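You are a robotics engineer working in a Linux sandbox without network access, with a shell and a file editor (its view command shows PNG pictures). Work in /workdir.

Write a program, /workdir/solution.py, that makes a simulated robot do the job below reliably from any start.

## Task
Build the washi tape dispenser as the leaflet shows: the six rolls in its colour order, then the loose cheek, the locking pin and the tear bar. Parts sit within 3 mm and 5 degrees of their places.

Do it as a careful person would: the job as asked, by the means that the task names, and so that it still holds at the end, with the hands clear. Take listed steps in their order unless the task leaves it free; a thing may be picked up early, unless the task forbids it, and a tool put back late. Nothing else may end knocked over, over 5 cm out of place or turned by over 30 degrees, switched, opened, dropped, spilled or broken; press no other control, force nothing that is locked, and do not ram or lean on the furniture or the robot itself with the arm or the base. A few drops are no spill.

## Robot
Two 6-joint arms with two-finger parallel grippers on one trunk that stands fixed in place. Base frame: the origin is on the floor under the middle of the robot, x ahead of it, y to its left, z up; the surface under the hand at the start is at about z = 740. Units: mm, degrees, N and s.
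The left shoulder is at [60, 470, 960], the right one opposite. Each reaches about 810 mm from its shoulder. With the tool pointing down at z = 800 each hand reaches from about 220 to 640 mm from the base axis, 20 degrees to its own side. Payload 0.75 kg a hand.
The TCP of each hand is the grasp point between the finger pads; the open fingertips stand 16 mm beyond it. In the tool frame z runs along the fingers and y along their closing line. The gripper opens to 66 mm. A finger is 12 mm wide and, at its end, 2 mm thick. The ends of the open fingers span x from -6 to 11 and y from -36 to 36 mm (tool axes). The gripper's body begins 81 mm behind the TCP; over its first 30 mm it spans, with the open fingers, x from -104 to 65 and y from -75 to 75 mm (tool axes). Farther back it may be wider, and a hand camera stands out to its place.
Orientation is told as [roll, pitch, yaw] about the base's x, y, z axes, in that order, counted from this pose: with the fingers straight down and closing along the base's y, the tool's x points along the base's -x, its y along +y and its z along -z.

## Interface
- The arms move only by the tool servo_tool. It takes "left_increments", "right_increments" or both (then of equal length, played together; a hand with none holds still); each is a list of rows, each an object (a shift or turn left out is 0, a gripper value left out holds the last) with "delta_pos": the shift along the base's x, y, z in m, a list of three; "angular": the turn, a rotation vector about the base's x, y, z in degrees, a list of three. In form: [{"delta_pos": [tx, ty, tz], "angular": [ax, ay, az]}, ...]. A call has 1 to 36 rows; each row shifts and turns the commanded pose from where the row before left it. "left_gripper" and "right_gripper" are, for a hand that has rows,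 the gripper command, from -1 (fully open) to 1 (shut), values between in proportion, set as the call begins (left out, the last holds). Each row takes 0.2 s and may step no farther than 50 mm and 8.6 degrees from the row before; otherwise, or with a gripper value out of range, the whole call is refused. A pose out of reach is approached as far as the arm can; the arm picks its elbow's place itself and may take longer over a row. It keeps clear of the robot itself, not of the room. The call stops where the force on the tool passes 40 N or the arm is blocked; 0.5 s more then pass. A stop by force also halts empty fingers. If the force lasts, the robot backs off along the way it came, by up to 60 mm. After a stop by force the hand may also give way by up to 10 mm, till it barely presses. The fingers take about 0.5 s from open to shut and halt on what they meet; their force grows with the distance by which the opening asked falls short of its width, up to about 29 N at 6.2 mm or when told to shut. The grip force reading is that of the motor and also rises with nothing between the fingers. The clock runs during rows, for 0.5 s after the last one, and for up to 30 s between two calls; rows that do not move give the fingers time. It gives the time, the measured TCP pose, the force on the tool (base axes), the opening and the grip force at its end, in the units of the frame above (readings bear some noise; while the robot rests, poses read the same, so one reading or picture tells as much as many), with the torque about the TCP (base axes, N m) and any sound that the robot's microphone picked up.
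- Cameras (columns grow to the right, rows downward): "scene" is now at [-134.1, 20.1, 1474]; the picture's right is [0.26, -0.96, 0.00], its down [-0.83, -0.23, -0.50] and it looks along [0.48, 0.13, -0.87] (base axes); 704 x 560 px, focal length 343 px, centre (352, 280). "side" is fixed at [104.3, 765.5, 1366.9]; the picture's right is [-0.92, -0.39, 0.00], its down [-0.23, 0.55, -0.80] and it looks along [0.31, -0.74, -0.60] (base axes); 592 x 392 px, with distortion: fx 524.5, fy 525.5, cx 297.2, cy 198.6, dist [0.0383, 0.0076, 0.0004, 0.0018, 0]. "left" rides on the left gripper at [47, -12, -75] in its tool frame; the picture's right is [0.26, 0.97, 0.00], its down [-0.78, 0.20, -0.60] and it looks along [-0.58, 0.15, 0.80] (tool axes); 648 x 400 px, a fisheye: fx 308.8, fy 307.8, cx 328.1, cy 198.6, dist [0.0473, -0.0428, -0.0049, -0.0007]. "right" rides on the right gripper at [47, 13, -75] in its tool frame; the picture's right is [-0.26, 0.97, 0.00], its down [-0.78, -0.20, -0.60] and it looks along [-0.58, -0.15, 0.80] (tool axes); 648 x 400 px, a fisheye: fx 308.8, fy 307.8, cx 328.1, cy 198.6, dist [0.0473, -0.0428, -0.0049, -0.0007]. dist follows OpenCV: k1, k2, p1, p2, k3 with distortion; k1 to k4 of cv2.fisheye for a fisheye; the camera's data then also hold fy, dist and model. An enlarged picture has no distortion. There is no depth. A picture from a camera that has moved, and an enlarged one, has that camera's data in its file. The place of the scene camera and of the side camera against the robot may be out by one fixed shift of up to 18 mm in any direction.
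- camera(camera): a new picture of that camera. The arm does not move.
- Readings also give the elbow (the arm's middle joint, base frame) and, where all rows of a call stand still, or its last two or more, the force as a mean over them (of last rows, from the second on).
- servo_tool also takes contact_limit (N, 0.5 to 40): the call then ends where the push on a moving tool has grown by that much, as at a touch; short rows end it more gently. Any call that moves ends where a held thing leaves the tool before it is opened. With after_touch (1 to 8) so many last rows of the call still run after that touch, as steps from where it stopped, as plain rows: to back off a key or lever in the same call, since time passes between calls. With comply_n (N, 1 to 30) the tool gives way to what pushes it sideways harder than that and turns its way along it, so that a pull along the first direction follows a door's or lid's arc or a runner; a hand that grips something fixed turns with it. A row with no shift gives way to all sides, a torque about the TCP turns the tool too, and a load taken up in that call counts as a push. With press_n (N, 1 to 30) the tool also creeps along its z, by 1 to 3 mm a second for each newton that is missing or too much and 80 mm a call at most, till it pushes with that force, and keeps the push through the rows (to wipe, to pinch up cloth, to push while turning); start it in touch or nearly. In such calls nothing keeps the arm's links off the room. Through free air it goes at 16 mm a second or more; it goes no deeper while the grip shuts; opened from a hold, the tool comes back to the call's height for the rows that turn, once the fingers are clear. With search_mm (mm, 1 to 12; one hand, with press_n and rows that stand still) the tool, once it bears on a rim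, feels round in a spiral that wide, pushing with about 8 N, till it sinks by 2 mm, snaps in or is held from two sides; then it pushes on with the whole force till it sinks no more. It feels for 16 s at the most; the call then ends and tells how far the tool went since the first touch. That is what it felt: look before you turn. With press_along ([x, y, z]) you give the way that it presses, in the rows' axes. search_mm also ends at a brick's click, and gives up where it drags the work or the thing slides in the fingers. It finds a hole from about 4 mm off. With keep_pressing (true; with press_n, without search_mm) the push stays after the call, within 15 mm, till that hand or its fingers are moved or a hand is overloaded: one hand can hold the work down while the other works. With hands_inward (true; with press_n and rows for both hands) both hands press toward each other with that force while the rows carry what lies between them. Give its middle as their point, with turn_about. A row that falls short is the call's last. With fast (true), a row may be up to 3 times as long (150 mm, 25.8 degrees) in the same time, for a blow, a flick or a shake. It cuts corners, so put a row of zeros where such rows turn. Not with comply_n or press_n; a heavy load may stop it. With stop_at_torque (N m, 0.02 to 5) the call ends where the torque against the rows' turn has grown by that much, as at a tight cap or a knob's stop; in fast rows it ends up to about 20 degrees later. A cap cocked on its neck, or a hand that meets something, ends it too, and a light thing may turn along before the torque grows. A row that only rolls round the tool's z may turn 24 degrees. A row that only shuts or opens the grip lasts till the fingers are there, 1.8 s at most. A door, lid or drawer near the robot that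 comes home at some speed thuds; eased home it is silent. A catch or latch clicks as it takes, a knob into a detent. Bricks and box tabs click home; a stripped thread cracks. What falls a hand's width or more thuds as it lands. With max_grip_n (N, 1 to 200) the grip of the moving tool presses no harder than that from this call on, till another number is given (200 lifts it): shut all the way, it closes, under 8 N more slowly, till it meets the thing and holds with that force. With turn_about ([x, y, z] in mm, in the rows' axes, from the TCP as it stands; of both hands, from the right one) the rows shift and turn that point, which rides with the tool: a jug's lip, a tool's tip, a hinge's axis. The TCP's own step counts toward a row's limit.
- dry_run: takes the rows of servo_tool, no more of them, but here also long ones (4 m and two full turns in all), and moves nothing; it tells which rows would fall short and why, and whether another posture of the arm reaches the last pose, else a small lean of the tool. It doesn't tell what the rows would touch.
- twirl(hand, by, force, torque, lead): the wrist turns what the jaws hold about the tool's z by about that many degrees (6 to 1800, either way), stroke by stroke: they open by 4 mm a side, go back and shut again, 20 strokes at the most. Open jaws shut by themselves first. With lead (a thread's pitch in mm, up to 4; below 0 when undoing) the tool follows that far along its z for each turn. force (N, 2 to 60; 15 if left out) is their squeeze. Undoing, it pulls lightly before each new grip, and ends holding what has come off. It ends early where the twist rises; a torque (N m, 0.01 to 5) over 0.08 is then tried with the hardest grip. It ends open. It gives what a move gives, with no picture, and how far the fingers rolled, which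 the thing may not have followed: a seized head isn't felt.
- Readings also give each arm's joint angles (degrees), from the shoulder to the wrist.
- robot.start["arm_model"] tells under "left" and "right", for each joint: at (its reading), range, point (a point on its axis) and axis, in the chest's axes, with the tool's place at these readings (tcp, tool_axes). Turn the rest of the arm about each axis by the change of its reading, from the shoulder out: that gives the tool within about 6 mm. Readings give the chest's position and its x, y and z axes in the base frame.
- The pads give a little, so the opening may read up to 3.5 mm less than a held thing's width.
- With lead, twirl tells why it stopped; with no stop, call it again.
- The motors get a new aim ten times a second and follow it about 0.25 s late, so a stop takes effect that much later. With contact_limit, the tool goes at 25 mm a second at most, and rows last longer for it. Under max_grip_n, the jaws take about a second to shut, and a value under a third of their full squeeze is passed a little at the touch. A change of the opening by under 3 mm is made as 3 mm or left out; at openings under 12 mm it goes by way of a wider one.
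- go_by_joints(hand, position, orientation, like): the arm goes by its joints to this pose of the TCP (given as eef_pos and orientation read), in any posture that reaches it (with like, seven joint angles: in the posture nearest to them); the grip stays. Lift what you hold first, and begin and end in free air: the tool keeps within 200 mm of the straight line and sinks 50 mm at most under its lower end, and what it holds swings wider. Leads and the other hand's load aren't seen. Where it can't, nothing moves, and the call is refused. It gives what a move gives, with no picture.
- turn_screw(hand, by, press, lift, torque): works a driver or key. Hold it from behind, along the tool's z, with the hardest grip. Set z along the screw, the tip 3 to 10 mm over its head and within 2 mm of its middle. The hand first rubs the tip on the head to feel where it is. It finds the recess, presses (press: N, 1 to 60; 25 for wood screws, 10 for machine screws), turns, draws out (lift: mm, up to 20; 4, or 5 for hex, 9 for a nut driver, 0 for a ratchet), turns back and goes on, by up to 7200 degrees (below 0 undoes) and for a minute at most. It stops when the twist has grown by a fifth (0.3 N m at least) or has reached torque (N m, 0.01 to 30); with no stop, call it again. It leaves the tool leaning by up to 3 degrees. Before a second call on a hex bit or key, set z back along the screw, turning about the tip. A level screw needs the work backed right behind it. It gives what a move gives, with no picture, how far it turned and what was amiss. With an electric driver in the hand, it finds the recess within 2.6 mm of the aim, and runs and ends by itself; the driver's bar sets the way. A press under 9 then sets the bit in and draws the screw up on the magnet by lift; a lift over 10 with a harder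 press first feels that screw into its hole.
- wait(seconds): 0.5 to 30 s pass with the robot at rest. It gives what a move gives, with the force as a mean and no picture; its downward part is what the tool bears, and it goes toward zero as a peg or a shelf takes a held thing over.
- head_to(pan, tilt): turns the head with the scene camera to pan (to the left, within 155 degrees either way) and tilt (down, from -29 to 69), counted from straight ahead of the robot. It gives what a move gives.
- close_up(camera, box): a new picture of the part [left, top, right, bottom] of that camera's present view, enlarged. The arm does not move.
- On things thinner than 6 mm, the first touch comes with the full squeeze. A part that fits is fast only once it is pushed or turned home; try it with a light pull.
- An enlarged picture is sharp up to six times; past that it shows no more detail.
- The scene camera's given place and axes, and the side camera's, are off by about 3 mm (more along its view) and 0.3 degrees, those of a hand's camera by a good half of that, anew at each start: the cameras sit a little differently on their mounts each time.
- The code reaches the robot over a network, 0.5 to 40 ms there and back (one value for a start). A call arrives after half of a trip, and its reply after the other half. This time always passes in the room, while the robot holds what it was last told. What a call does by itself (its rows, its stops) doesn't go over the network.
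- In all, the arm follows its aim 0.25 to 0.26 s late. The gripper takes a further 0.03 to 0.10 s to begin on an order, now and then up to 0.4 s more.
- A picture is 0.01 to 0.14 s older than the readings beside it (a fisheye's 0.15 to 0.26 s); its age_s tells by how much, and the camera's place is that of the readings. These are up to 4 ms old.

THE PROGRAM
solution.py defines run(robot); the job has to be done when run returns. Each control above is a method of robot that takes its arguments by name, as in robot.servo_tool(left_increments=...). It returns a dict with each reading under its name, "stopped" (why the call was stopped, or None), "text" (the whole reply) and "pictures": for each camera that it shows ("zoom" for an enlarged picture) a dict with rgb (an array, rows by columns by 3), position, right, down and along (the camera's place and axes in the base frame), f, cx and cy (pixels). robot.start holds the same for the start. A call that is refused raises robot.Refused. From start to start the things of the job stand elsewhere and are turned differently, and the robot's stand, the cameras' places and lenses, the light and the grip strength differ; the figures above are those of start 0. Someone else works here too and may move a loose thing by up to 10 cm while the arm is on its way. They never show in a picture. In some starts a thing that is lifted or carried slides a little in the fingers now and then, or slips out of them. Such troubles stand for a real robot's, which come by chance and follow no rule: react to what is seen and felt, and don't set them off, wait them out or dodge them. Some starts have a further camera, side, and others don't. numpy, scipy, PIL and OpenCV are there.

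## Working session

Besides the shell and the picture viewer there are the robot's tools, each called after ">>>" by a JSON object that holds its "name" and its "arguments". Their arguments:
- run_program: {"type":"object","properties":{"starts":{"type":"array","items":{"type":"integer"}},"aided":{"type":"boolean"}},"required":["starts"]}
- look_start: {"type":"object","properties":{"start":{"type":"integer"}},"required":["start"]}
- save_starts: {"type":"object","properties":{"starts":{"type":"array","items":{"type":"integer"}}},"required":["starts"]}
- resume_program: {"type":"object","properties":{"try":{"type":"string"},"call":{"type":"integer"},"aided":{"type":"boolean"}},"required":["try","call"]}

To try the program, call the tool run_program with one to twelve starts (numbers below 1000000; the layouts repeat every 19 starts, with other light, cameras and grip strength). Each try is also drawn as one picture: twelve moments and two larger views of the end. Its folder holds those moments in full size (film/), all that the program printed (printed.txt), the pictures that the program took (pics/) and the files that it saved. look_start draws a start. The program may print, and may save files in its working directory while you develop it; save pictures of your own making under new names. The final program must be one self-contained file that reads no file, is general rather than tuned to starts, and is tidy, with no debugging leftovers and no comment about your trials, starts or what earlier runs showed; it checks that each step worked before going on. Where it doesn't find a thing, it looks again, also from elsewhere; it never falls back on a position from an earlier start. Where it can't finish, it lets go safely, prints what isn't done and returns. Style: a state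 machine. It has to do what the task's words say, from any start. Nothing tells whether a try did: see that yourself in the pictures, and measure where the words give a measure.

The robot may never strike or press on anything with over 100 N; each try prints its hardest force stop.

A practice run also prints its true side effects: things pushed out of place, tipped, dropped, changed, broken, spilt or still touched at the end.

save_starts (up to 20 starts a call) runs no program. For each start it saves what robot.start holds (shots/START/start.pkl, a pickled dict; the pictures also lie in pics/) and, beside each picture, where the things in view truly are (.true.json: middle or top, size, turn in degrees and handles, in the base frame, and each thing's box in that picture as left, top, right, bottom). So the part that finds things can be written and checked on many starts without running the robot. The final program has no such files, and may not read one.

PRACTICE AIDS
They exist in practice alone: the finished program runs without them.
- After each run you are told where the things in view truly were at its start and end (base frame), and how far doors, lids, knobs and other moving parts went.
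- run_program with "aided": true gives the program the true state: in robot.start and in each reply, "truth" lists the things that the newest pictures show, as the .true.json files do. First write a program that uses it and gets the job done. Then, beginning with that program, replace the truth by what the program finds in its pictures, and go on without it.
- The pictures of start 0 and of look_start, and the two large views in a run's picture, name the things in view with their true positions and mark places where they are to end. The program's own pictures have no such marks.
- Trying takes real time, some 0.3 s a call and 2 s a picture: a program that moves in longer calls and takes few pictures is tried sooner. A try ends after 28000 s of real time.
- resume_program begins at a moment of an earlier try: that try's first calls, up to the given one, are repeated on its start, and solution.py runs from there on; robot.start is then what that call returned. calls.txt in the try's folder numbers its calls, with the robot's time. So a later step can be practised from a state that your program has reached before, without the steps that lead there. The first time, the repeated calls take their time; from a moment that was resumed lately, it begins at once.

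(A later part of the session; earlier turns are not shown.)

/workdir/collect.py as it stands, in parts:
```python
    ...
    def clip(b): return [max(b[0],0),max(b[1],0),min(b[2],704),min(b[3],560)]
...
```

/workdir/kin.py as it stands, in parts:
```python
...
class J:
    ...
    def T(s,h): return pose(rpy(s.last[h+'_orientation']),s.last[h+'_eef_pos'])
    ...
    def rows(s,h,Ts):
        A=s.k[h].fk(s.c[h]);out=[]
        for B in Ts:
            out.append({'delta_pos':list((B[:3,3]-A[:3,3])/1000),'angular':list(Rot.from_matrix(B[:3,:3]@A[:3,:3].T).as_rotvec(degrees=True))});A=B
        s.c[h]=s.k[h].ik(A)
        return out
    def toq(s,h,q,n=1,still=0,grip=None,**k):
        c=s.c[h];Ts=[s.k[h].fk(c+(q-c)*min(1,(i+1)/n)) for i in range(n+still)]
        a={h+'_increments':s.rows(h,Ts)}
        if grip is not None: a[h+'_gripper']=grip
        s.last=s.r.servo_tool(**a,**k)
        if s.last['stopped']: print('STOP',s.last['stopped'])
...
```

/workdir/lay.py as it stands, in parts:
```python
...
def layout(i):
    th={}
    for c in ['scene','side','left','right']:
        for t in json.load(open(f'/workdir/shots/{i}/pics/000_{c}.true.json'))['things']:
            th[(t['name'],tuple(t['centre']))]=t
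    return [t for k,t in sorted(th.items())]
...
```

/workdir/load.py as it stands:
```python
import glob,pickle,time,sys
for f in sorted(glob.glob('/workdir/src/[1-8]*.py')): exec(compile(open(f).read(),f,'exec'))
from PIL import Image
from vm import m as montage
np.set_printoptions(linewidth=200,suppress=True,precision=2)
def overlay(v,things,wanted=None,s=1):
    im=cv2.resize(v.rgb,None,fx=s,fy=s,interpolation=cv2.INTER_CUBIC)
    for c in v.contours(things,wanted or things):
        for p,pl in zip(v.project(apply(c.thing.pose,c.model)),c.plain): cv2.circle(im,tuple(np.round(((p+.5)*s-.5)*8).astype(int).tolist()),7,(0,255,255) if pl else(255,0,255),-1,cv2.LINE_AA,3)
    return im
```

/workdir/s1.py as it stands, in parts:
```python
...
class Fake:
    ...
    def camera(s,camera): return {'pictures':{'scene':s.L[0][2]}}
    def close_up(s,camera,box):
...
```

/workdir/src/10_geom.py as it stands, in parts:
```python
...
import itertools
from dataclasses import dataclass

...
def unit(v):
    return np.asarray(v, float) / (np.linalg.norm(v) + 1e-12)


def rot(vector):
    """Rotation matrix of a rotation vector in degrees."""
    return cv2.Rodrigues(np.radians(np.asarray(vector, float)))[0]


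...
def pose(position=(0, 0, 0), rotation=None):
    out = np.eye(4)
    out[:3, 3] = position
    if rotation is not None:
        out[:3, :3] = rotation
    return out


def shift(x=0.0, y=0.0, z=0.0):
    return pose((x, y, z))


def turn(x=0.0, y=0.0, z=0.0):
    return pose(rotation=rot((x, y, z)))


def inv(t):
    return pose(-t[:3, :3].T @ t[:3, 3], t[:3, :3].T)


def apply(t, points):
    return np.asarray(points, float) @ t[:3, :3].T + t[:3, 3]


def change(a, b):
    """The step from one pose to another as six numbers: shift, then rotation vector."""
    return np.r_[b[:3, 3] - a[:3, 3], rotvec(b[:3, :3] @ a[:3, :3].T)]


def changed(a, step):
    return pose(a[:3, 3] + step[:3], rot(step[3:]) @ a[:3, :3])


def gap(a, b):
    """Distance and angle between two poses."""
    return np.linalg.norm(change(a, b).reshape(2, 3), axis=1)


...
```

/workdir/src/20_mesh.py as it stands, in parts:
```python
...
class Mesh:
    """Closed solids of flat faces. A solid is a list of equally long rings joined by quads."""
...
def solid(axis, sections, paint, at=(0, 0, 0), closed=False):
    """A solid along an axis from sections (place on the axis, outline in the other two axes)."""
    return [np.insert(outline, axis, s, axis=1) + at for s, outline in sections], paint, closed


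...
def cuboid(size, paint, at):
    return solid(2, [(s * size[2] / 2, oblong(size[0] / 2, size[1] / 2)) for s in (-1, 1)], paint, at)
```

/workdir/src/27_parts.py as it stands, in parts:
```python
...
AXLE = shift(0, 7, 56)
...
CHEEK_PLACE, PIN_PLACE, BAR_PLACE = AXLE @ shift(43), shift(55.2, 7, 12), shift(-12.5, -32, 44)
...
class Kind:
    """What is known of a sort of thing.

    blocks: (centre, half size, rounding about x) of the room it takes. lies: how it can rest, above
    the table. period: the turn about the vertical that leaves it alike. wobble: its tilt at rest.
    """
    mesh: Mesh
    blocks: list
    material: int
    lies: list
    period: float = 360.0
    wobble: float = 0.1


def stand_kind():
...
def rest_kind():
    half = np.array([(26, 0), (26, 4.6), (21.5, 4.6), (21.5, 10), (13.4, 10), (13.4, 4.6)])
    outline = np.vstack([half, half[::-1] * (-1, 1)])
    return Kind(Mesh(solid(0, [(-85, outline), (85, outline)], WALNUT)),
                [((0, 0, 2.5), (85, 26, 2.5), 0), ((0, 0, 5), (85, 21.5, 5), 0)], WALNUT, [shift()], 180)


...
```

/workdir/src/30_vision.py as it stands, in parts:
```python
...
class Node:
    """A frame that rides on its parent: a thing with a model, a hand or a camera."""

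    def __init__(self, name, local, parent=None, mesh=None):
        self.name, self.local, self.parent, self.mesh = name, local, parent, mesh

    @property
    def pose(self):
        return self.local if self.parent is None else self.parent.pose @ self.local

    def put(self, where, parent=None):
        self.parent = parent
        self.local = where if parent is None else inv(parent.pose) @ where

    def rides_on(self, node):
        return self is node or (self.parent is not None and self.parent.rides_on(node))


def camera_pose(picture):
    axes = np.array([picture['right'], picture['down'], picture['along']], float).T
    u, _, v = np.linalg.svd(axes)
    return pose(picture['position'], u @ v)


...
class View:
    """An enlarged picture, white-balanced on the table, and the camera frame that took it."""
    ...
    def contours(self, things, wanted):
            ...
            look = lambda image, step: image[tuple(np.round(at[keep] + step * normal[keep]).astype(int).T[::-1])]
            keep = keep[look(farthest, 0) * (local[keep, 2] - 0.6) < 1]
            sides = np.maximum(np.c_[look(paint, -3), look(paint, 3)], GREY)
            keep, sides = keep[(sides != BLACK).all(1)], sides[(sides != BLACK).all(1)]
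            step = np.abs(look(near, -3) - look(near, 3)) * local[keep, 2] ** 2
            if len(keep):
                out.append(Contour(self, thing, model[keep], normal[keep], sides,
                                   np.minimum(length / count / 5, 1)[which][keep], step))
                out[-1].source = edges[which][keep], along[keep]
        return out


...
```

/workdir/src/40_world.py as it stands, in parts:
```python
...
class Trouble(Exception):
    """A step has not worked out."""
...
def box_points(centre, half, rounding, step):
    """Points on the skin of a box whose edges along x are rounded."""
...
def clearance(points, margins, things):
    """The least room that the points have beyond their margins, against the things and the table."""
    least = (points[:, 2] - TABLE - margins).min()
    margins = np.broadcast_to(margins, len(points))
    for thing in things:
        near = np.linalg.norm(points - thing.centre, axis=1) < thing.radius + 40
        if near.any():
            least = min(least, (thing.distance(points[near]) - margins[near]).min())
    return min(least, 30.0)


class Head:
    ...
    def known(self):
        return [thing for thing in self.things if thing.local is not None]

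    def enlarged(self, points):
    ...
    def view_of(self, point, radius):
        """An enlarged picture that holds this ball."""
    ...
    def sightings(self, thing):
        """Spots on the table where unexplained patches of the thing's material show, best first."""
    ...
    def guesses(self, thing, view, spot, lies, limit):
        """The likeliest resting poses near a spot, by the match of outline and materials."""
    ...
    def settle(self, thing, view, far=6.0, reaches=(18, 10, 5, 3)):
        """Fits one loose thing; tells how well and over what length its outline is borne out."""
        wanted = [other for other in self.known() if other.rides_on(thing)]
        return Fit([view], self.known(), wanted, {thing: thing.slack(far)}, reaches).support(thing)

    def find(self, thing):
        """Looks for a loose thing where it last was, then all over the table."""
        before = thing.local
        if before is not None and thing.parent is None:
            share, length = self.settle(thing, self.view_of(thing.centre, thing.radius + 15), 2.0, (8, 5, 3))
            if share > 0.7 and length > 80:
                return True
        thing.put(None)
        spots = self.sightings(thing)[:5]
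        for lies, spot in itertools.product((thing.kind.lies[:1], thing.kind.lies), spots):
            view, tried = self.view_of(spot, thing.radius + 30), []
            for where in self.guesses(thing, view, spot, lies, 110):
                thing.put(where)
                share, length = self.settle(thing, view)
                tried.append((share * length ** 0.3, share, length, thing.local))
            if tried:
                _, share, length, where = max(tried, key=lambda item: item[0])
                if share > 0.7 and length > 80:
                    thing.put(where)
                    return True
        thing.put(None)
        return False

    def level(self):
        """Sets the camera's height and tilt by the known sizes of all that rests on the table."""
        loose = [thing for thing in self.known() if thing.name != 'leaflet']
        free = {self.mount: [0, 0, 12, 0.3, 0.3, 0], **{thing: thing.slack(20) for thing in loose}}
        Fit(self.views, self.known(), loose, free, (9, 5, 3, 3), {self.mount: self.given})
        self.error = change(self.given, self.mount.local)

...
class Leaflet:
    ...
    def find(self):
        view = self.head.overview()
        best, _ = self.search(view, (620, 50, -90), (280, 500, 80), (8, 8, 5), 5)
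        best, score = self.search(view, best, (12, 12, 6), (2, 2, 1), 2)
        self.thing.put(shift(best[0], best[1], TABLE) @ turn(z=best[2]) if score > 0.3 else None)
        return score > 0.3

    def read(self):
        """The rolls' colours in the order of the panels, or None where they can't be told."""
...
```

View /workdir/pics/a.png

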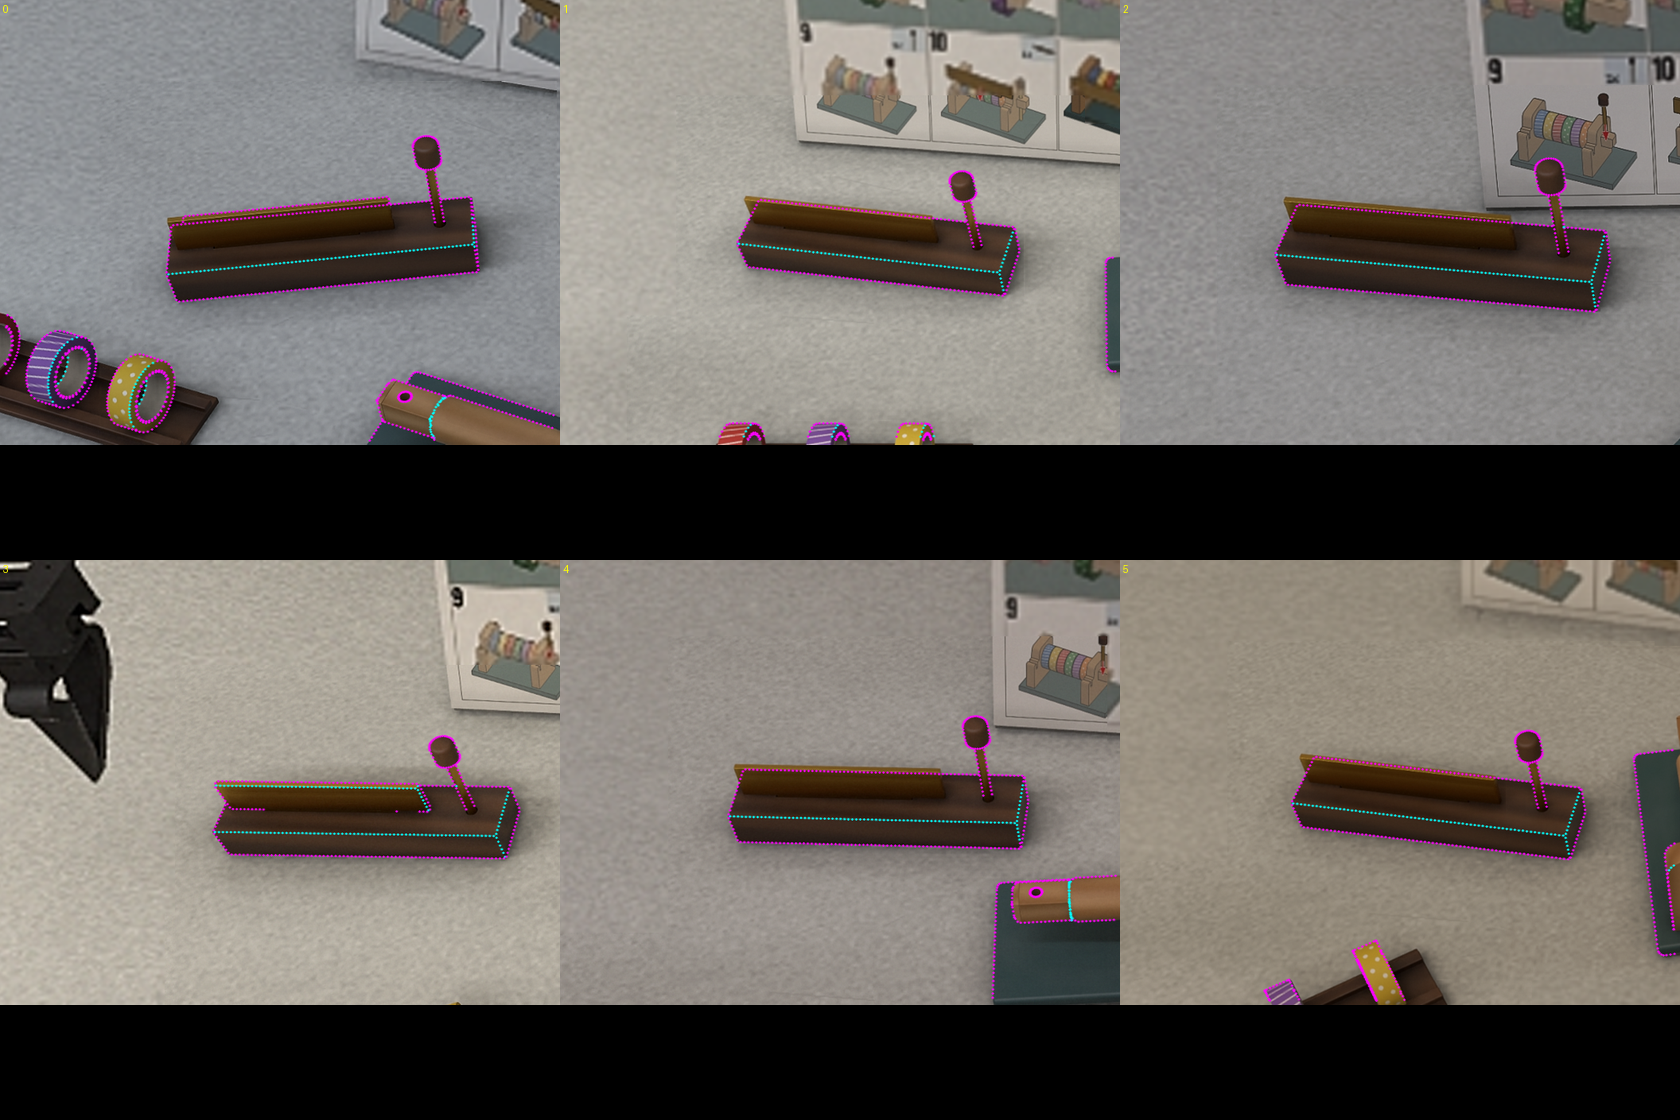

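```bash
cd /workdir && python3 - <<'E'
import pickle,numpy as np
s=pickle.load(open('shots/0/start.pkl','rb'))
print(s.keys()); print(s['arm_model']['left']); print(s['text'][:600])
L=pickle.load(open('runs/011_start4/log.pkl','rb'))
for e in L[-3:]:
    p=e[2];print(e[0],e[1],{k:v for k,v in p.items() if k!='rgb'}); print(e[3]['text'][:700]); print(e[3].keys())
    break
E
grep -l -i "drag\|stand" runs/*/printed.txt | head; ls runs
```

```text
dict_keys(['stopped', 'text', 't', 'left_eef_pos', 'left_orientation', 'left_ft_force', 'left_torque', 'left_gripper_width', 'left_grip_force', 'left_joint angles', 'left_elbow', 'right_eef_pos', 'right_orientation', 'right_ft_force', 'right_torque', 'right_gripper_width', 'right_grip_force', 'right_joint angles', 'right_elbow', 'chest position', 'chest axes', 'head pan, tilt', 'pictures', 'arm_model'])
{'at': [41.74, 12.03, 0.0, 81.26, -0.04, 87.33, 41.68], 'range': [[-175.0, 175.0], [-104.0, 70.0], [0.0, 0.0], [2.0, 178.0], [-175.0, 175.0], [-105.0, 126.0], [-175.0, 175.0]], 'point': [[60.0, 470.0, -48.0], [60.0, 470.0, 0.0], [60.0, 470.0, 0.0], [150.1, 389.6, 281.0], [299.1, 256.7, 269.5], [373.6, 190.2, 263.8], [372.8, 191.0, 159.1]], 'axis': [[0.0, 0.0, -1.0], [0.6658, 0.7461, 0.0], [0.0, 0.0, 0.0], [0.6658, 0.7461, 0.0], [-0.7449, 0.6647, 0.0573], [0.6658, 0.7461, 0.0006], [0.0076, -0.0076, 0.9999]], 'slides': [False, False, False, False, False, False, False], 'tcp': [372.1, 191.7, 64.1], 'tool_axes': [[-1.0, 0.0004, 0.0068], [0.0004, 1.0, 0.0076], [-0.0068, 0.0076, -0.9999]]}
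t: 0.0
left_eef_pos: [372.1, 191.8, 1024.1]
left_orientation: [0.4, 0.4, 0.0]
left_ft_force: [0.2, -0.2, -0.2]
left_torque: [-0.01, 0.02, -0.03]
left_gripper_width: 66.0
left_grip_force: 0.1
left_joint angles: [41.7, 12.0, 0.0, 81.3, 0.0, 87.3, 41.7]
left_elbow: [150.1, 390.0, 1241.1]
right_eef_pos: [327.9, -133.4, 1015.0]
right_orientation: [-0.6, 0.3, 0.0]
right_ft_force: [-0.1, -0.5, -0.3]
right_torque: [0.0, 0.0, 0.02]
right_gripper_width: 66.0
right_grip_force: 0.0
right_joint angles: [51.5, 14.7, 0.0, 79.2, -0.1, 86.8, 51.5]
right_elbow: [142.9, -365.1, 1235.0]
chest position: [0.0, -0.0
loose cheek right {'position': array([ 503.1, -187.9,  957.9]), 'right': array([-0.8074,  0.5896,  0.0238]), 'down': array([0.4862, 0.6419, 0.593 ]), 'along': array([ 0.3343,  0.4904, -0.8048]), 'f': 350.9, 'cx': 333.7, 'cy': 320.5, 'age_s': 0.225}
t: 61.4
left_eef_pos: [298.9, 452.5, 1000.3]
left_orientation: [-0.7, 0.8, -0.4]
left_ft_force: [2.5, 0.1, 0.8]
left_mean force: [1.98, 0.07, -0.51]
left_torque: [-0.03, 0.03, 0.02]
left_gripper_width: 66.0
left_grip_force: 0.0
left_joint angles: [3.6, -20.9, 0.0, 122.8, 0.8, 78.9, 2.9]
left_elbow: [9.0, 473.0, 1261.1]
right_eef_pos: [529.5, -147.5, 882.7]
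right_orientation: [1.4, -0.1, 68.7]
right_ft_force: [1.7, 1.3, 2.2]
right_mean force: [1.89, 1.23, 1.36]
right_torque: [-0.1, 0.09, -0.02]
right_gripper_width: 66.0
right_grip_force: 0.1
right_joint angles: [34.1, 51.8, 0.0, 41.4, 1.1, 87.6, -34.8]
right_elbow: [286.1, -316.9, 1099.0]
right joints allow a turn about the tool's z of: [210.
dict_keys(['stopped', 'text', 't', 'left_eef_pos', 'left_orientation', 'left_ft_force', 'left_mean force', 'left_torque', 'left_gripper_width', 'left_grip_force', 'left_joint angles', 'left_elbow', 'right_eef_pos', 'right_orientation', 'right_ft_force', 'right_mean force', 'right_torque', 'right_gripper_width', 'right_grip_force', 'right_joint angles', 'right_elbow', "right joints allow a turn about the tool's z of", 'chest position', 'chest axes', 'head pan, tilt', 'truth', 'pictures'])
runs/002_start0/printed.txt
runs/005_start0/printed.txt
runs/008_start1/printed.txt
runs/009_start0/printed.txt
002_start0
003_start0
004_start0
005_start0
006_start0
006_start5
007_start0
008_start1
009_start0
010_start3
011_start10
011_start11
011_start13
011_start14
011_start15
011_start16
011_start17
011_start2
011_start4
011_start6
011_start7
011_start8
```

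```bash
cd /workdir && python3 - <<'E'
import re
p='src/40_world.py';s=open(p).read()
s=s.replace("""        near = np.linalg.norm(points - thing.centre, axis=1) < thing.radius + 40
""","""        near = np.linalg.norm(points - thing.centre, axis=1) < thing.radius + margins + 30
""")
s=s.replace("""        return [thing for thing in self.things if thing.local is not None]
""","""        return [thing for thing in self.things if thing.located]
""")
a=s.index("    def find(self, thing):");b=s.index("    def level(self):")
s=s[:a]+'''    def find(self, thing):
        """Looks for a loose thing where it last was, then all over the table."""
        if thing.located and thing.parent is None:
            share, length = self.settle(thing, self.view_of(thing.centre, thing.radius + 15), 2.0, (8, 5, 3))
            if share > 0.75 and length > 80:
                return True
        thing.put(None)
        spots, best = self.sightings(thing)[:5], (thing.kind.proof, None)
        for lies, spot in itertools.product((thing.kind.lies[:1], thing.kind.lies[1:]), spots):
            view = self.view_of(spot, thing.radius + 30)
            for where in self.guesses(thing, view, spot, lies, 110):
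                thing.put(where)
                share, length = self.settle(thing, view)
                if share * min(length / 120, 1) > best[0]:
                    best = share * min(length / 120, 1), thing.local
            if best[0] > thing.kind.proof + 0.12:
                break
        thing.put(best[1])
        return thing.located

'''+s[b:]
s=s.replace("""        loose = [thing for thing in self.known() if thing.name != 'leaflet']
""","""        loose = [thing for thing in self.known() if thing.kind.material != GREY and thing.parent is None]
""")
open(p,'w').write(s)
p='src/30_vision.py';s=open(p).read()
s=s.replace("""    def put(self, where""","""    @property
    def located(self):
        return self.local is not None and (self.parent is None or self.parent.located)

    def put(self, where""")
s=s.replace("""                out[-1].source = edges[which][keep], along[keep]
""","")
open(p,'w').write(s)
p='src/27_parts.py';s=open(p).read()
s=s.replace("""wobble: its tilt at rest.
""","""wobble: its tilt at rest.
    proof: the share of its outline that a picture must bear out.
""").replace("""    wobble: float = 0.1
""","""    wobble: float = 0.1
    proof: float = 0.68
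""").replace("""WALNUT,
                [shift()], 180)""","""WALNUT,
                [shift()], 180, proof=0.5)""").replace("WALNUT, [shift()], 180)","WALNUT, [shift()], 180, proof=0.55)")
s=s.rstrip()+'''


def deck_kind():
    """The robot's own plate, which reaches over the near edge of the table."""
    return Kind(Mesh(cuboid((300, 1100, 20), BLACK, (0, 0, 0))), [((0, 0, 0), (150, 550, 10), 0)], GREY, [shift()])


'''
open(p,'w').write(s)
E
cat > src/50_arm.py <<'E'
# ---------------------------------------------------------------- an arm

DOWN = turn(y=180)
# Sections of a finger in tool axes: z, x from and to, y from and to (counted from the pad).
FINGER = np.array([(15.5, -3, 8, 0, 2.5), (-10, -11, 12.5, 0, 12.5), (-35, -19, 17, 6, 22), (-40, -22, 27, 5, 28),
                   (-70, -22, 24, 6, 28)])
PALM = np.vstack([box_points(centre, half, 0, 18) for centre, half in (
    ((0, 0, -90.5), (35, 75, 20.5)), ((-67, 0, -108), (37, 23, 27)), ((47.5, 0, -82.5), (17.5, 25, 17.5)),
    ((0, 0, -170), (35, 30, 60)))])


def finger_mesh(side):
    return Mesh(solid(2, [(z, np.array([(a, c), (b, c), (b, d), (a, d)]) * (1, side)) for z, a, b, c, d in FINGER], BLACK))


def finger_points():
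    points = []
    for z in np.r_[15.5:-20:-3.5, -25:-71:-7.5]:
        a, b, c, d = (np.interp(-z, -FINGER[:, 0], column) for column in FINGER.T[1:])
        points += [(x, y, z) for x in (a, (a + b) / 2, b) for y in (c, d)]
    return np.array(points)


class Arm:
    """One arm with its hand camera.

    The joint readings are off by unknown amounts, which a Kalman filter learns from the hand camera:
    bias holds six joint offsets, a shift, and a six-fold remainder that fades as the hand moves on.
    The joints are soft and stick, so each command leads by their sag and, along the way they are to
    go, by their play.
    """

    UPPER, FOREARM, HAND = (59.55, 0, 300), 300.0, 199.7
    LOW, HIGH = np.array([-170, -98, 25, -165, 12, -169]), np.array([170, 67.5, 168, 165, 122, 169])
    PLAY = np.array([0.1, 0.9, 0.45, 0.25, 0.42, 0.15])
    REMAINDER = np.array([1.5, 1.5, 1.5, 0.5, 0.5, 0.5])
    PAD = finger_points()

    def __init__(self, robot, name):
        side = 1 if name == 'left' else -1
        self.robot, self.name = robot, name
        self.shoulder = np.array(robot.start['chest position']) + (60, 470 * side, 0)
        self.signs = np.array([-side, 1, 1, -side, 1, -side])
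        self.home = shift(290, 450 * side, 1030) @ DOWN
        self.tool = Node(name, shift())
        self.camera = Node('camera', shift(), self.tool)
        self.fingers = [Node('finger', shift(), self.tool, finger_mesh(s)) for s in (1, -1)]
        self.held = None
        self.bias = np.zeros(15)
        self.spread = np.diag(np.r_[0.8, 1.2, 2.5, 3, 2.5, 3, 7, 7, 2, self.REMAINDER] ** 2)
        self.sag, self.play, self.way = np.zeros(6), self.PLAY.copy(), np.zeros(6)
        self.note(robot.start)
        self.aim = self.frames(self.joints)[-1]
        self.learn(self.sensitivity()[:3], np.zeros(3), np.full(3, 9.0))

    # kinematics

    def frames(self, joints):
        """The frame after each joint, and the tool's."""
        out, t = [], pose(self.shoulder)
        for k, offset in enumerate((0, 0, self.UPPER, (0, 0, self.FOREARM), 0, 0)):
            t = t @ pose(offset, rot((0, joints[k], 0) if k in (1, 2, 4) else (0, 0, joints[k])))
            out.append(t)
        return out + [t @ shift(z=self.HAND)]

    def jacobian(self, joints):
        *frames, tool = self.frames(joints)
        axes = np.array([frame[:3, 1 if k in (1, 2, 4) else 2] for k, frame in enumerate(frames)])
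        levers = tool[:3, 3] - np.array(frames)[:, :3, 3]
        return np.hstack([np.radians(np.cross(axes, levers)), axes]).T

    def tool_at(self, joints):
        """Where the tool truly is at these joint readings."""
        return changed(self.frames(joints + self.bias[:6])[-1], self.bias[9:] + np.r_[self.bias[6:9], 0, 0, 0])

    def solve(self, tools):
        """The joint readings that put the tool at these true poses; not a number where none do."""
        tools = np.asarray(tools)
        axes = rot(-self.bias[12:]) @ tools[..., :3, :3]
        wrist = tools[..., :3, 3] - self.bias[6:9] - self.bias[9:12] - self.HAND * axes[..., 2] - self.shoulder
        x, y, z = np.moveaxis(wrist, -1, 0)
        upper, bend = np.hypot(*self.UPPER[::2]), np.arctan2(*self.UPPER[::2])
        cosine = (x * x + y * y + z * z - upper ** 2 - self.FOREARM ** 2) / (2 * upper * self.FOREARM)
        elbow, waist = np.arccos(np.where(np.abs(cosine) < 1, cosine, np.nan)), np.arctan2(y, x)
        lift = np.arctan2(np.hypot(x, y), z) - np.arctan2(self.FOREARM * np.sin(elbow), upper + self.FOREARM * np.cos(elbow))
        cw, sw, cp, sp = np.cos(waist), np.sin(waist), np.cos(lift + elbow), np.sin(lift + elbow)
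        forearm = np.moveaxis(np.array([[cw * cp, sw * cp, -sp], [-sw, cw, 0 * cw], [cw * sp, sw * sp, cp]]), (0, 1), (-2, -1))
        m = np.moveaxis(forearm @ axes, (-2, -1), (0, 1))
        joints = [waist, lift - bend, elbow + bend, np.arctan2(m[1, 2], m[0, 2]), np.arccos(np.clip(m[2, 2], -1, 1)),
                  np.arctan2(m[2, 1], -m[2, 0])]
        return np.degrees(np.stack(joints, -1)) - self.bias[:6]

    def spare(self, joints):
        """Degrees left to the nearer limit of each joint."""
        return np.nan_to_num(np.minimum(joints - self.LOW, self.HIGH - joints), nan=-99)

    def room(self, joints, opening, things):
        """The least clearance of hand and forearm at these joint readings."""
        tool, elbow = self.tool_at(joints), self.frames(joints + self.bias[:6])[2][:3, 3]
        finger = self.PAD + (0, opening / 2, 0)
        points = np.vstack([apply(tool, np.vstack([finger, finger * (1, -1, 1), PALM])),
                            np.linspace(apply(tool, (0, 0, -self.HAND)), elbow, 8)])
        return clearance(points, np.repeat([1.0, 7.0, 50.0], [2 * len(finger), len(PALM), 8]), things)

    # what the readings and the camera tell

    def note(self, reply):
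        angles = np.delete(reply[self.name + '_joint angles'], 2) * self.signs
        turned = Rotation.from_euler('xyz', reply[self.name + '_orientation'], degrees=True).as_matrix()
        miss = change(self.frames(angles)[-1], pose(reply[self.name + '_eef_pos'], turned) @ DOWN)
        rows = np.vstack([np.eye(6), self.jacobian(angles)])
        self.joints = angles + np.linalg.lstsq(rows, np.r_[np.zeros(6), miss], rcond=None)[0]
        self.opening = reply[self.name + '_gripper_width']
        self.tool.local = self.tool_at(self.joints)
        for finger, side in zip(self.fingers, (1, -1)):
            finger.local = shift(y=side * self.opening / 2)

    def sensitivity(self):
        return np.hstack([self.jacobian(self.joints + self.bias[:6]), np.eye(6, 3), np.eye(6)])

    def doubt(self):
        """How far the tool may be from where it is thought to be."""
        rows = self.sensitivity()
        return np.sqrt(np.diag(rows @ self.spread @ rows.T) + np.repeat([0.7, 0.3], 3) ** 2)

    def learn(self, rows, miss, noise):
        gain = self.spread @ rows.T @ np.linalg.inv(rows @ self.spread @ rows.T + np.diag(noise ** 2))
        self.bias += gain @ miss
        self.spread -= gain @ rows @ self.spread

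    def seen_at(self, where, doubt):
        self.learn(self.sensitivity(), change(self.tool_at(self.joints), where), doubt + np.repeat([0.5, 0.15], 3))
        self.bias[9:] += change(self.tool_at(self.joints), where)
        self.tool.local = self.tool_at(self.joints)

    def picture(self, white):
        picture = self.robot.close_up(camera=self.name, box=[124, 0, 524, 400])['pictures']['zoom']
        self.camera.local = inv(self.frames(self.joints)[-1]) @ camera_pose(picture)
        return View(picture, self.camera, white)

    # moving

    def command(self, aims, opening=None):
        """Sends the command through these joint positions."""
        rows, before = [], self.tool.local
        for aim in aims:
            aim = self.frames(aim)[-1]
            step = change(self.aim, aim)
            count = int(max(gap(self.aim, aim) / (45, 8))) + 1
            rows += [{'delta_pos': (step[:3] / count / 1000).tolist(), 'angular': (step[3:] / count).tolist()}] * count
            self.aim = aim
        grip = {} if opening is None else {self.name + '_gripper': float(np.clip(1 - opening / 33, -1, 1))}
        for first in range(0, len(rows), 36):
            reply = self.robot.servo_tool(**{self.name + '_increments': rows[first:first + 36]}, **grip)
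            self.note(reply)
            if reply['stopped']:
                self.aim, self.way = self.frames(self.joints)[-1], np.zeros(6)
                break
        keep = np.exp(-np.linalg.norm(change(before, self.tool.local) / np.repeat([200, 60], 3)))
        fade = np.r_[np.ones(9), np.full(6, keep)]
        self.bias *= fade
        self.spread = self.spread * np.outer(fade, fade) + np.diag((1 - fade ** 2) * np.r_[np.zeros(9), self.REMAINDER ** 2])
        self.tool.local = self.tool_at(self.joints)
        if reply['stopped']:
            raise Trouble(f"the {self.name} arm stopped: {reply['stopped']}")

    def follow(self, path, trust=np.inf, opening=None):
        """Runs through these joint readings and learns from the miss, by at most trust times the play."""
        path = np.vstack([self.joints, path])
        if self.spare(path[1:]).min() < -2:
            raise Trouble(f'the {self.name} arm cannot reach there')
        ways = np.clip(np.diff(path, axis=0) / 0.015, -1, 1)
        aims = path + self.sag + np.vstack([ways[:1], ways]) * self.play
        self.command([*aims, aims[-1]], opening)
        miss = np.clip(path[-1] - self.joints, -trust * self.PLAY, trust * self.PLAY)
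        turned = (ways[-1] * self.way < -0.9) & (np.abs(path[-1] - path[0]).max() < 5)
        play = np.clip(self.play + turned * ways[-1] * miss / 3, self.PLAY / 2, self.PLAY * 1.6)
        self.sag += miss - ways[-1] * (play - self.play)
        self.play, self.way = play, ways[-1]

    def straight(self, goal, stride):
        """Poses on the straight way from the tool to the goal."""
        start = self.tool.pose
        count = int(max(gap(start, goal) / (stride, stride / 3))) + 1
        return [changed(start, change(start, goal) * k / count) for k in range(1, count + 1)]

    def go(self, goal, within=1.5):
        """Goes straight to a pose through free air."""
        for _ in range(4):
            self.follow(self.solve(self.straight(goal, 12)))
            if (gap(self.tool.pose, goal) < (within, within / 2)).all():
                break

    def feel(self, goal, stride, within=0.6):
        """Goes to a pose in short steps, without force. Tells whether nothing held it up."""
        way, sag = self.straight(goal, stride), self.sag.copy()
        for where in way:
            for _ in range(3):
                self.follow([self.solve(where)], 0.35)
                lag = gap(self.tool.pose, where)[0]
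                if lag < (within if where is way[-1] else 2.0):
                    break
            if lag > 2.5:
                self.sag = sag
                self.rest()
                return False
            sag = (sag + self.sag) / 2
        return True

    def rest(self, opening=None, rows=2):
        """Takes the lead off the command, so that the arm stays without pressing, and sets the fingers."""
        self.command([self.joints + self.sag] * rows, opening)
        self.way = np.zeros(6)


E
cat > src/60_plan.py <<'E'
# ---------------------------------------------------------------- grasps and ways

@dataclass
class Stage:
    """A pose that a carried part passes, and how far it may be off across and along its way."""
    where: np.ndarray
    across: float = 3.0
    along: float = 3.0


@dataclass
class Handling:
    """How a sort of part is taken.

    grasps: (cost, tool pose in the part's frame). flips and spins: turns that leave it alike; a flip
    swaps its ends. openings: before, in and after the grip. lift: what frees it from its seat.
    keys: the points that must line up as it goes in.
    """
    grasps: list
    flips: list
    spins: list
    openings: tuple
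    lift: float
    keys: list


def grasps_at(point, axis, leans, yaws, depth, cost=0.0):
    """Grasps that lean about the closing line, with the fingertips so far beyond the point."""
    return [(cost + extra, pose(point) @ turn(**{axis: lean}) @ turn(z=yaw) @ DOWN @ shift(-1.5, 0, depth - 15.5))
            for lean in leans for yaw, extra in yaws]


ROLL = Handling([g for ahead, cost in ((3, 0), (5.5, 0.5)) for g in
                 grasps_at((ahead, 0, 0), 'y', range(-40, 41, 10), ((180, 0), (0, 0.4)), 10, cost)]
                + grasps_at((3, 0, 0), 'y', (50, 58), ((180, 1), (0, 1)), 5),
                [shift(), turn(z=180)], [turn(x=a) for a in range(0, 360, 8)], (62, 43, 54), 12,
                [(-7.5, 0, 0), (7.5, 0, 0)])
CHEEK = Handling(grasps_at((0, -39, -3), 'x', range(-40, 41, 8), ((-90, 0), (90, 1.5)), 11),
                 [shift()], [shift()], (50, 15.5, 28), 8, [(-8, 9, 9), (-8, -9, -9), (8, 0, 0), (0, -30, -44)])
PIN = Handling(grasps_at((0, 0, 84), 'y', (-56, -40, -28, -14, 0, 14, 28, 40, 56), ((0, 0),), 5),
               [shift()], [turn(z=a) for a in range(0, 360, 10)], (44, 14, 30), 30, [(0, 0, 0), (0, 0, 40)])
BAR = Handling([g for x in (-20, 0, 20) for g in grasps_at((x, 0, 26), 'y', range(-40, 41, 10), ((0, 0),), 8, abs(x) / 50)],
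               [shift(), turn(z=180)], [shift()], (40, 3.6, 14), 14, [(-60, 0, 6), (60, 0, 6), (0, 0, 26)])
STAND = Handling([g for a in range(-30, 31, 15) for g in
                  ((cost, AXLE @ turn(x=a) @ grasp) for cost, grasp in
                   grasps_at((-3, 0, 0), 'y', range(-30, 41, 10), ((180, 0), (0, 0.2)), 10))],
                 [shift()], [shift()], (56, 26.7, 56), 0, [(0, 0, 0)])


def roll_route(x):
    """Over the tenon and along the axle, to this place on it."""
    stages = [Stage(AXLE @ shift(100, 0, 20)), Stage(AXLE @ shift(84), 1.8), Stage(AXLE @ shift(47), 1.3)]
    return stages + [Stage(AXLE @ shift(x + 10, 0, -0.4), 1.4)] * (x < 15) + [Stage(AXLE @ shift(x, 0, -0.8), 1.5, 0.8)]


CHEEK_ROUTE = [Stage(AXLE @ shift(104, 0, 18)), Stage(AXLE @ shift(83, 0, 0.7), 1.0), Stage(AXLE @ shift(68, 0, 0.3), 1.5),
               Stage(AXLE @ shift(50, 0, 0.3), 1.5), Stage(AXLE @ shift(42, 0, 0.3), 2.0, 1.8)]
PIN_ROUTE = [Stage(PIN_PLACE @ shift(14, 0, 78)), Stage(PIN_PLACE @ shift(1.5, 0, 64), 1.5),
             Stage(PIN_PLACE @ shift(0.3, 0, 57), 0.9, 1.5), Stage(PIN_PLACE @ shift(z=44), 1.8),
             Stage(PIN_PLACE @ shift(z=22), 2.5), Stage(PIN_PLACE @ shift(z=1.5), 3.0, 2.0)]
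BAR_ROUTE = [Stage(BAR_PLACE @ shift(0, -8, 46)), Stage(BAR_PLACE @ shift(z=23), 1.4), Stage(BAR_PLACE @ shift(z=15), 1.0, 1.5),
             Stage(BAR_PLACE @ shift(z=6), 1.8), Stage(BAR_PLACE @ shift(z=0.5), 2.0, 1.5)]


class Part(Thing):
    """A thing that the hands take, with its place on the stand and the route there."""

    def __init__(self, name, kind, handling, place=None, route=None):
        super().__init__(name, kind)
        self.handling, self.place, self.route = handling, place, route


@dataclass
class Plan:
    """Which arm takes the part how, and its route, which is given in the anchor's frame."""
    cost: float
    arm: Arm = None
    relabel: np.ndarray = None
    grasp: np.ndarray = None
    route: list = None
    anchor: Node = None


class Planner:
    """Chooses grasps and ways that the arms reach and that touch nothing."""

    LOOK = (70, 30)
    EASE = np.array([10, 8, 25, 15, 12, 20])

    def __init__(self, arms, known):
        self.arms, self.known = arms, known

    def obstacles(self, part):
        return [thing for thing in self.known() if thing is not part]

    def cheapest(self, arm, tools, openings, things, bound):
        """Of several sequences of tool poses, the one with the least lean, strain and crowding."""
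        joints = arm.solve(tools)
        spare, lean = arm.spare(joints), np.degrees(np.arccos(np.clip(-tools[..., 2, 2], -1, 1)))
        costs = ((lean / 30) ** 2 + 4 * (np.maximum(1 - spare / self.EASE, 0) ** 2).sum(-1)).max(1)
        costs[(spare.min((1, 2)) < 0) | (lean.max(1) > 62) | (np.ptp(joints, axis=1).max(1) > 90)] = np.inf
        best = bound, None
        for k in np.argsort(costs):
            total = costs[k]
            if total >= best[0]:
                break
            for position, opening in zip(joints[k], openings):
                room = arm.room(position, opening, things)
                total = max(total, np.inf if room < 0 else costs[k] + 2 * max(1 - room / 4, 0) ** 2)
                if total >= best[0]:
                    break
            else:
                best = total, k
        return best

    def picking(self, arm, part, where, grasp, bound):
        """The cost of taking the part that lies there, and the turn of its frame that goes with it."""
        handling = part.handling
        turns = np.array([flip @ spin for flip in handling.flips for spin in handling.spins])
        tools = (where @ turns @ grasp)[:, None] @ np.array([shift(z=-back) for back in (0, *self.LOOK)])
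        cost, k = self.cheapest(arm, tools, [handling.openings[0]] * 3, self.obstacles(part), bound)
        return (np.inf, None) if k is None else (cost, turns[k])

    def placing(self, arm, part, grasp, route, anchor, turns, bound):
        """The cost of a route with the part held so, and the route with the part turned to suit."""
        tools = anchor @ np.array([stage.where for stage in route[::-1]]) @ (np.array(turns) @ grasp)[:, None]
        tools = np.concatenate([tools[:, :1], tools[:, :1] @ shift(z=-45), tools], axis=1)
        _, shut, loose = part.handling.openings
        cost, k = self.cheapest(arm, tools, [loose] * 2 + [shut] * len(route), self.obstacles(part), bound)
        return (np.inf, None) if k is None else (cost, [replace(stage, where=stage.where @ turns[k]) for stage in route])

    def transfer(self, part, where, route, anchor, arms=None, bound=25.0):
        """The best plan to take the part from there along the route."""
        best, handling = Plan(bound), part.handling
        turns = handling.spins if len(handling.spins) > 1 else handling.flips
        for arm, (extra, grasp) in itertools.product(arms or self.arms, handling.grasps):
            first, relabel = self.picking(arm, part, where, grasp, best.cost - extra)
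            if relabel is not None:
                second, stages = self.placing(arm, part, grasp, route, anchor.pose, turns, best.cost - extra - first)
                if stages is not None:
                    best = Plan(extra + first + second, arm, relabel, grasp, stages, anchor)
        return best if best.arm else Plan(np.inf)

    def path(self, arm, goal):
        """Joint readings that lead to a tool pose, as low as is safely clear of everything."""
        ends, things = np.array([arm.tool.pose, goal]), self.obstacles(arm.held)
        inward = np.array([unit((arm.shoulder - end[:3, 3]) * (1, 1, 0)) for end in ends])

        def room(joints):
            least = arm.room(joints, arm.opening, things)
            if arm.held:
                least = min(least, clearance(apply(arm.tool_at(joints) @ arm.held.local, arm.held.cloud), 0.0, things))
            return least

        first, last = arm.joints, arm.solve(goal)
        if arm.spare(last).min() < -2:
            raise Trouble(f'the {arm.name} arm cannot reach there')
        rooms = np.array([room(first), room(last)])
        for rise, pull in sorted(itertools.product(range(0, 331, 30), (0, 50, 130)), key=lambda pair: pair[0] + 2 * pair[1]):
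            vias = ends.copy()
            vias[:, 2, 3] = np.maximum(ends[:, 2, 3], ends[:, 2, 3].min() + rise)
            vias[:, :3, 3] += pull * inward
            corners = np.vstack([first, arm.solve(vias), last])
            if arm.spare(corners[1:3]).min() < -2:
                continue
            path = [first]
            for a, b in zip(corners, corners[1:]):
                count = int(np.ceil(np.linalg.norm((b - a) / (2.2, 2.2, 3, 5, 4, 6)) - 0.01))
                path += [a + (b - a) * k / count for k in range(1, count + 1)]
            away = lambda joints: np.linalg.norm(ends[:, :3, 3] - arm.tool_at(joints)[:3, 3], axis=1)
            if all(room(joints) > min(20, *(rooms - 1.5 + 0.25 * away(joints))) for joints in path):
                return path[1:] or [last]
        raise Trouble(f'the {arm.name} arm has no free way')


E
sed -i 's/^from dataclasses import dataclass/from dataclasses import dataclass, replace/' src/10_geom.py
cat > world.py <<'E'
from load import *
from lay import layout
class FR:
    def __init__(s,st): s.start=pickle.load(open(f'/workdir/shots/{st}/start.pkl','rb'))
for t in layout(0): print({k:v for k,v in t.items() if k!='box'})
E
python3 world.py; grep -n "def truth_pose\|yaw" cal.py | head -20
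```

```text
{'name': 'dispenser stand', 'centre': [383.0, -12.0, 782.0], 'size': [175.0, 98.0, 84.0], 'yaw': 162.0, 'tilt': 0, 'foot_top_z': [740.0, 824.0]}
{'name': 'leaflet', 'centre': [729.0, 47.0, 873.0], 'size': [420.0, 193.0, 265.0], 'yaw': -83.0, 'tilt': 0, 'foot_top_z': [740.0, 1005.0]}
{'name': 'locking pin', 'centre': [532.0, 168.0, 790.0], 'size': [16.0, 16.0, 92.0], 'yaw': -76.0, 'tilt': 0, 'foot_top_z': [744.0, 836.0]}
{'name': 'loose cheek', 'centre': [549.0, -203.0, 776.0], 'size': [16.0, 80.0, 72.0], 'yaw': -105.0, 'tilt': 0, 'foot_top_z': [740.0, 812.0]}
{'name': 'parts block', 'centre': [513.0, 241.0, 753.0], 'size': [195.0, 44.0, 26.0], 'yaw': -76.0, 'tilt': 0, 'foot_top_z': [740.0, 766.0]}
{'name': 'roll rest', 'centre': [288.0, -195.0, 745.0], 'size': [170.0, 52.0, 10.0], 'yaw': -67.0, 'tilt': 0, 'foot_top_z': [740.0, 749.0]}
{'name': 'roll rest', 'centre': [365.0, 313.0, 745.0], 'size': [170.0, 52.0, 10.0], 'yaw': -74.0, 'tilt': 0, 'foot_top_z': [740.0, 749.0]}
{'name': 'tear bar', 'centre': [507.0, 263.0, 776.0], 'size': [138.0, 4.0, 32.0], 'yaw': -76.0, 'tilt': 0, 'foot_top_z': [760.0, 792.0]}
{'name': 'washi roll', 'centre': [267.0, -144.0, 767.0], 'size': [44.0, 44.0, 15.0], 'yaw': -67.0, 'tilt': 90, 'foot_top_z': [745.0, 789.0]}
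{'name': 'washi roll', 'centre': [288.0, -195.0, 767.0], 'size': [44.0, 44.0, 15.0], 'yaw': -67.0, 'tilt': 90, 'foot_top_z': [745.0, 789.0]}
{'name': 'washi roll', 'centre': [309.0, -246.0, 767.0], 'size': [44.0, 44.0, 15.0], 'yaw': -67.0, 'tilt': 90, 'foot_top_z': [745.0, 789.0]}
{'name': 'washi roll', 'centre': [350.0, 366.0, 767.0], 'size': [44.0, 44.0, 15.0], 'yaw': -74.0, 'tilt': 90, 'foot_top_z': [745.0, 789.0]}
{'name': 'washi roll', 'centre': [365.0, 313.0, 767.0], 'size': [44.0, 44.0, 15.0], 'yaw': -74.0, 'tilt': 90, 'foot_top_z': [745.0, 789.0]}
{'name': 'washi roll', 'centre': [380.0, 260.0, 767.0], 'size': [44.0, 44.0, 15.0], 'yaw': -74.0, 'tilt': 90, 'foot_top_z': [745.0, 789.0]}
67:    T=[];flat=lambda t,z:pose([*t['centre'][:2],z])@turn(z=t['yaw'])
```

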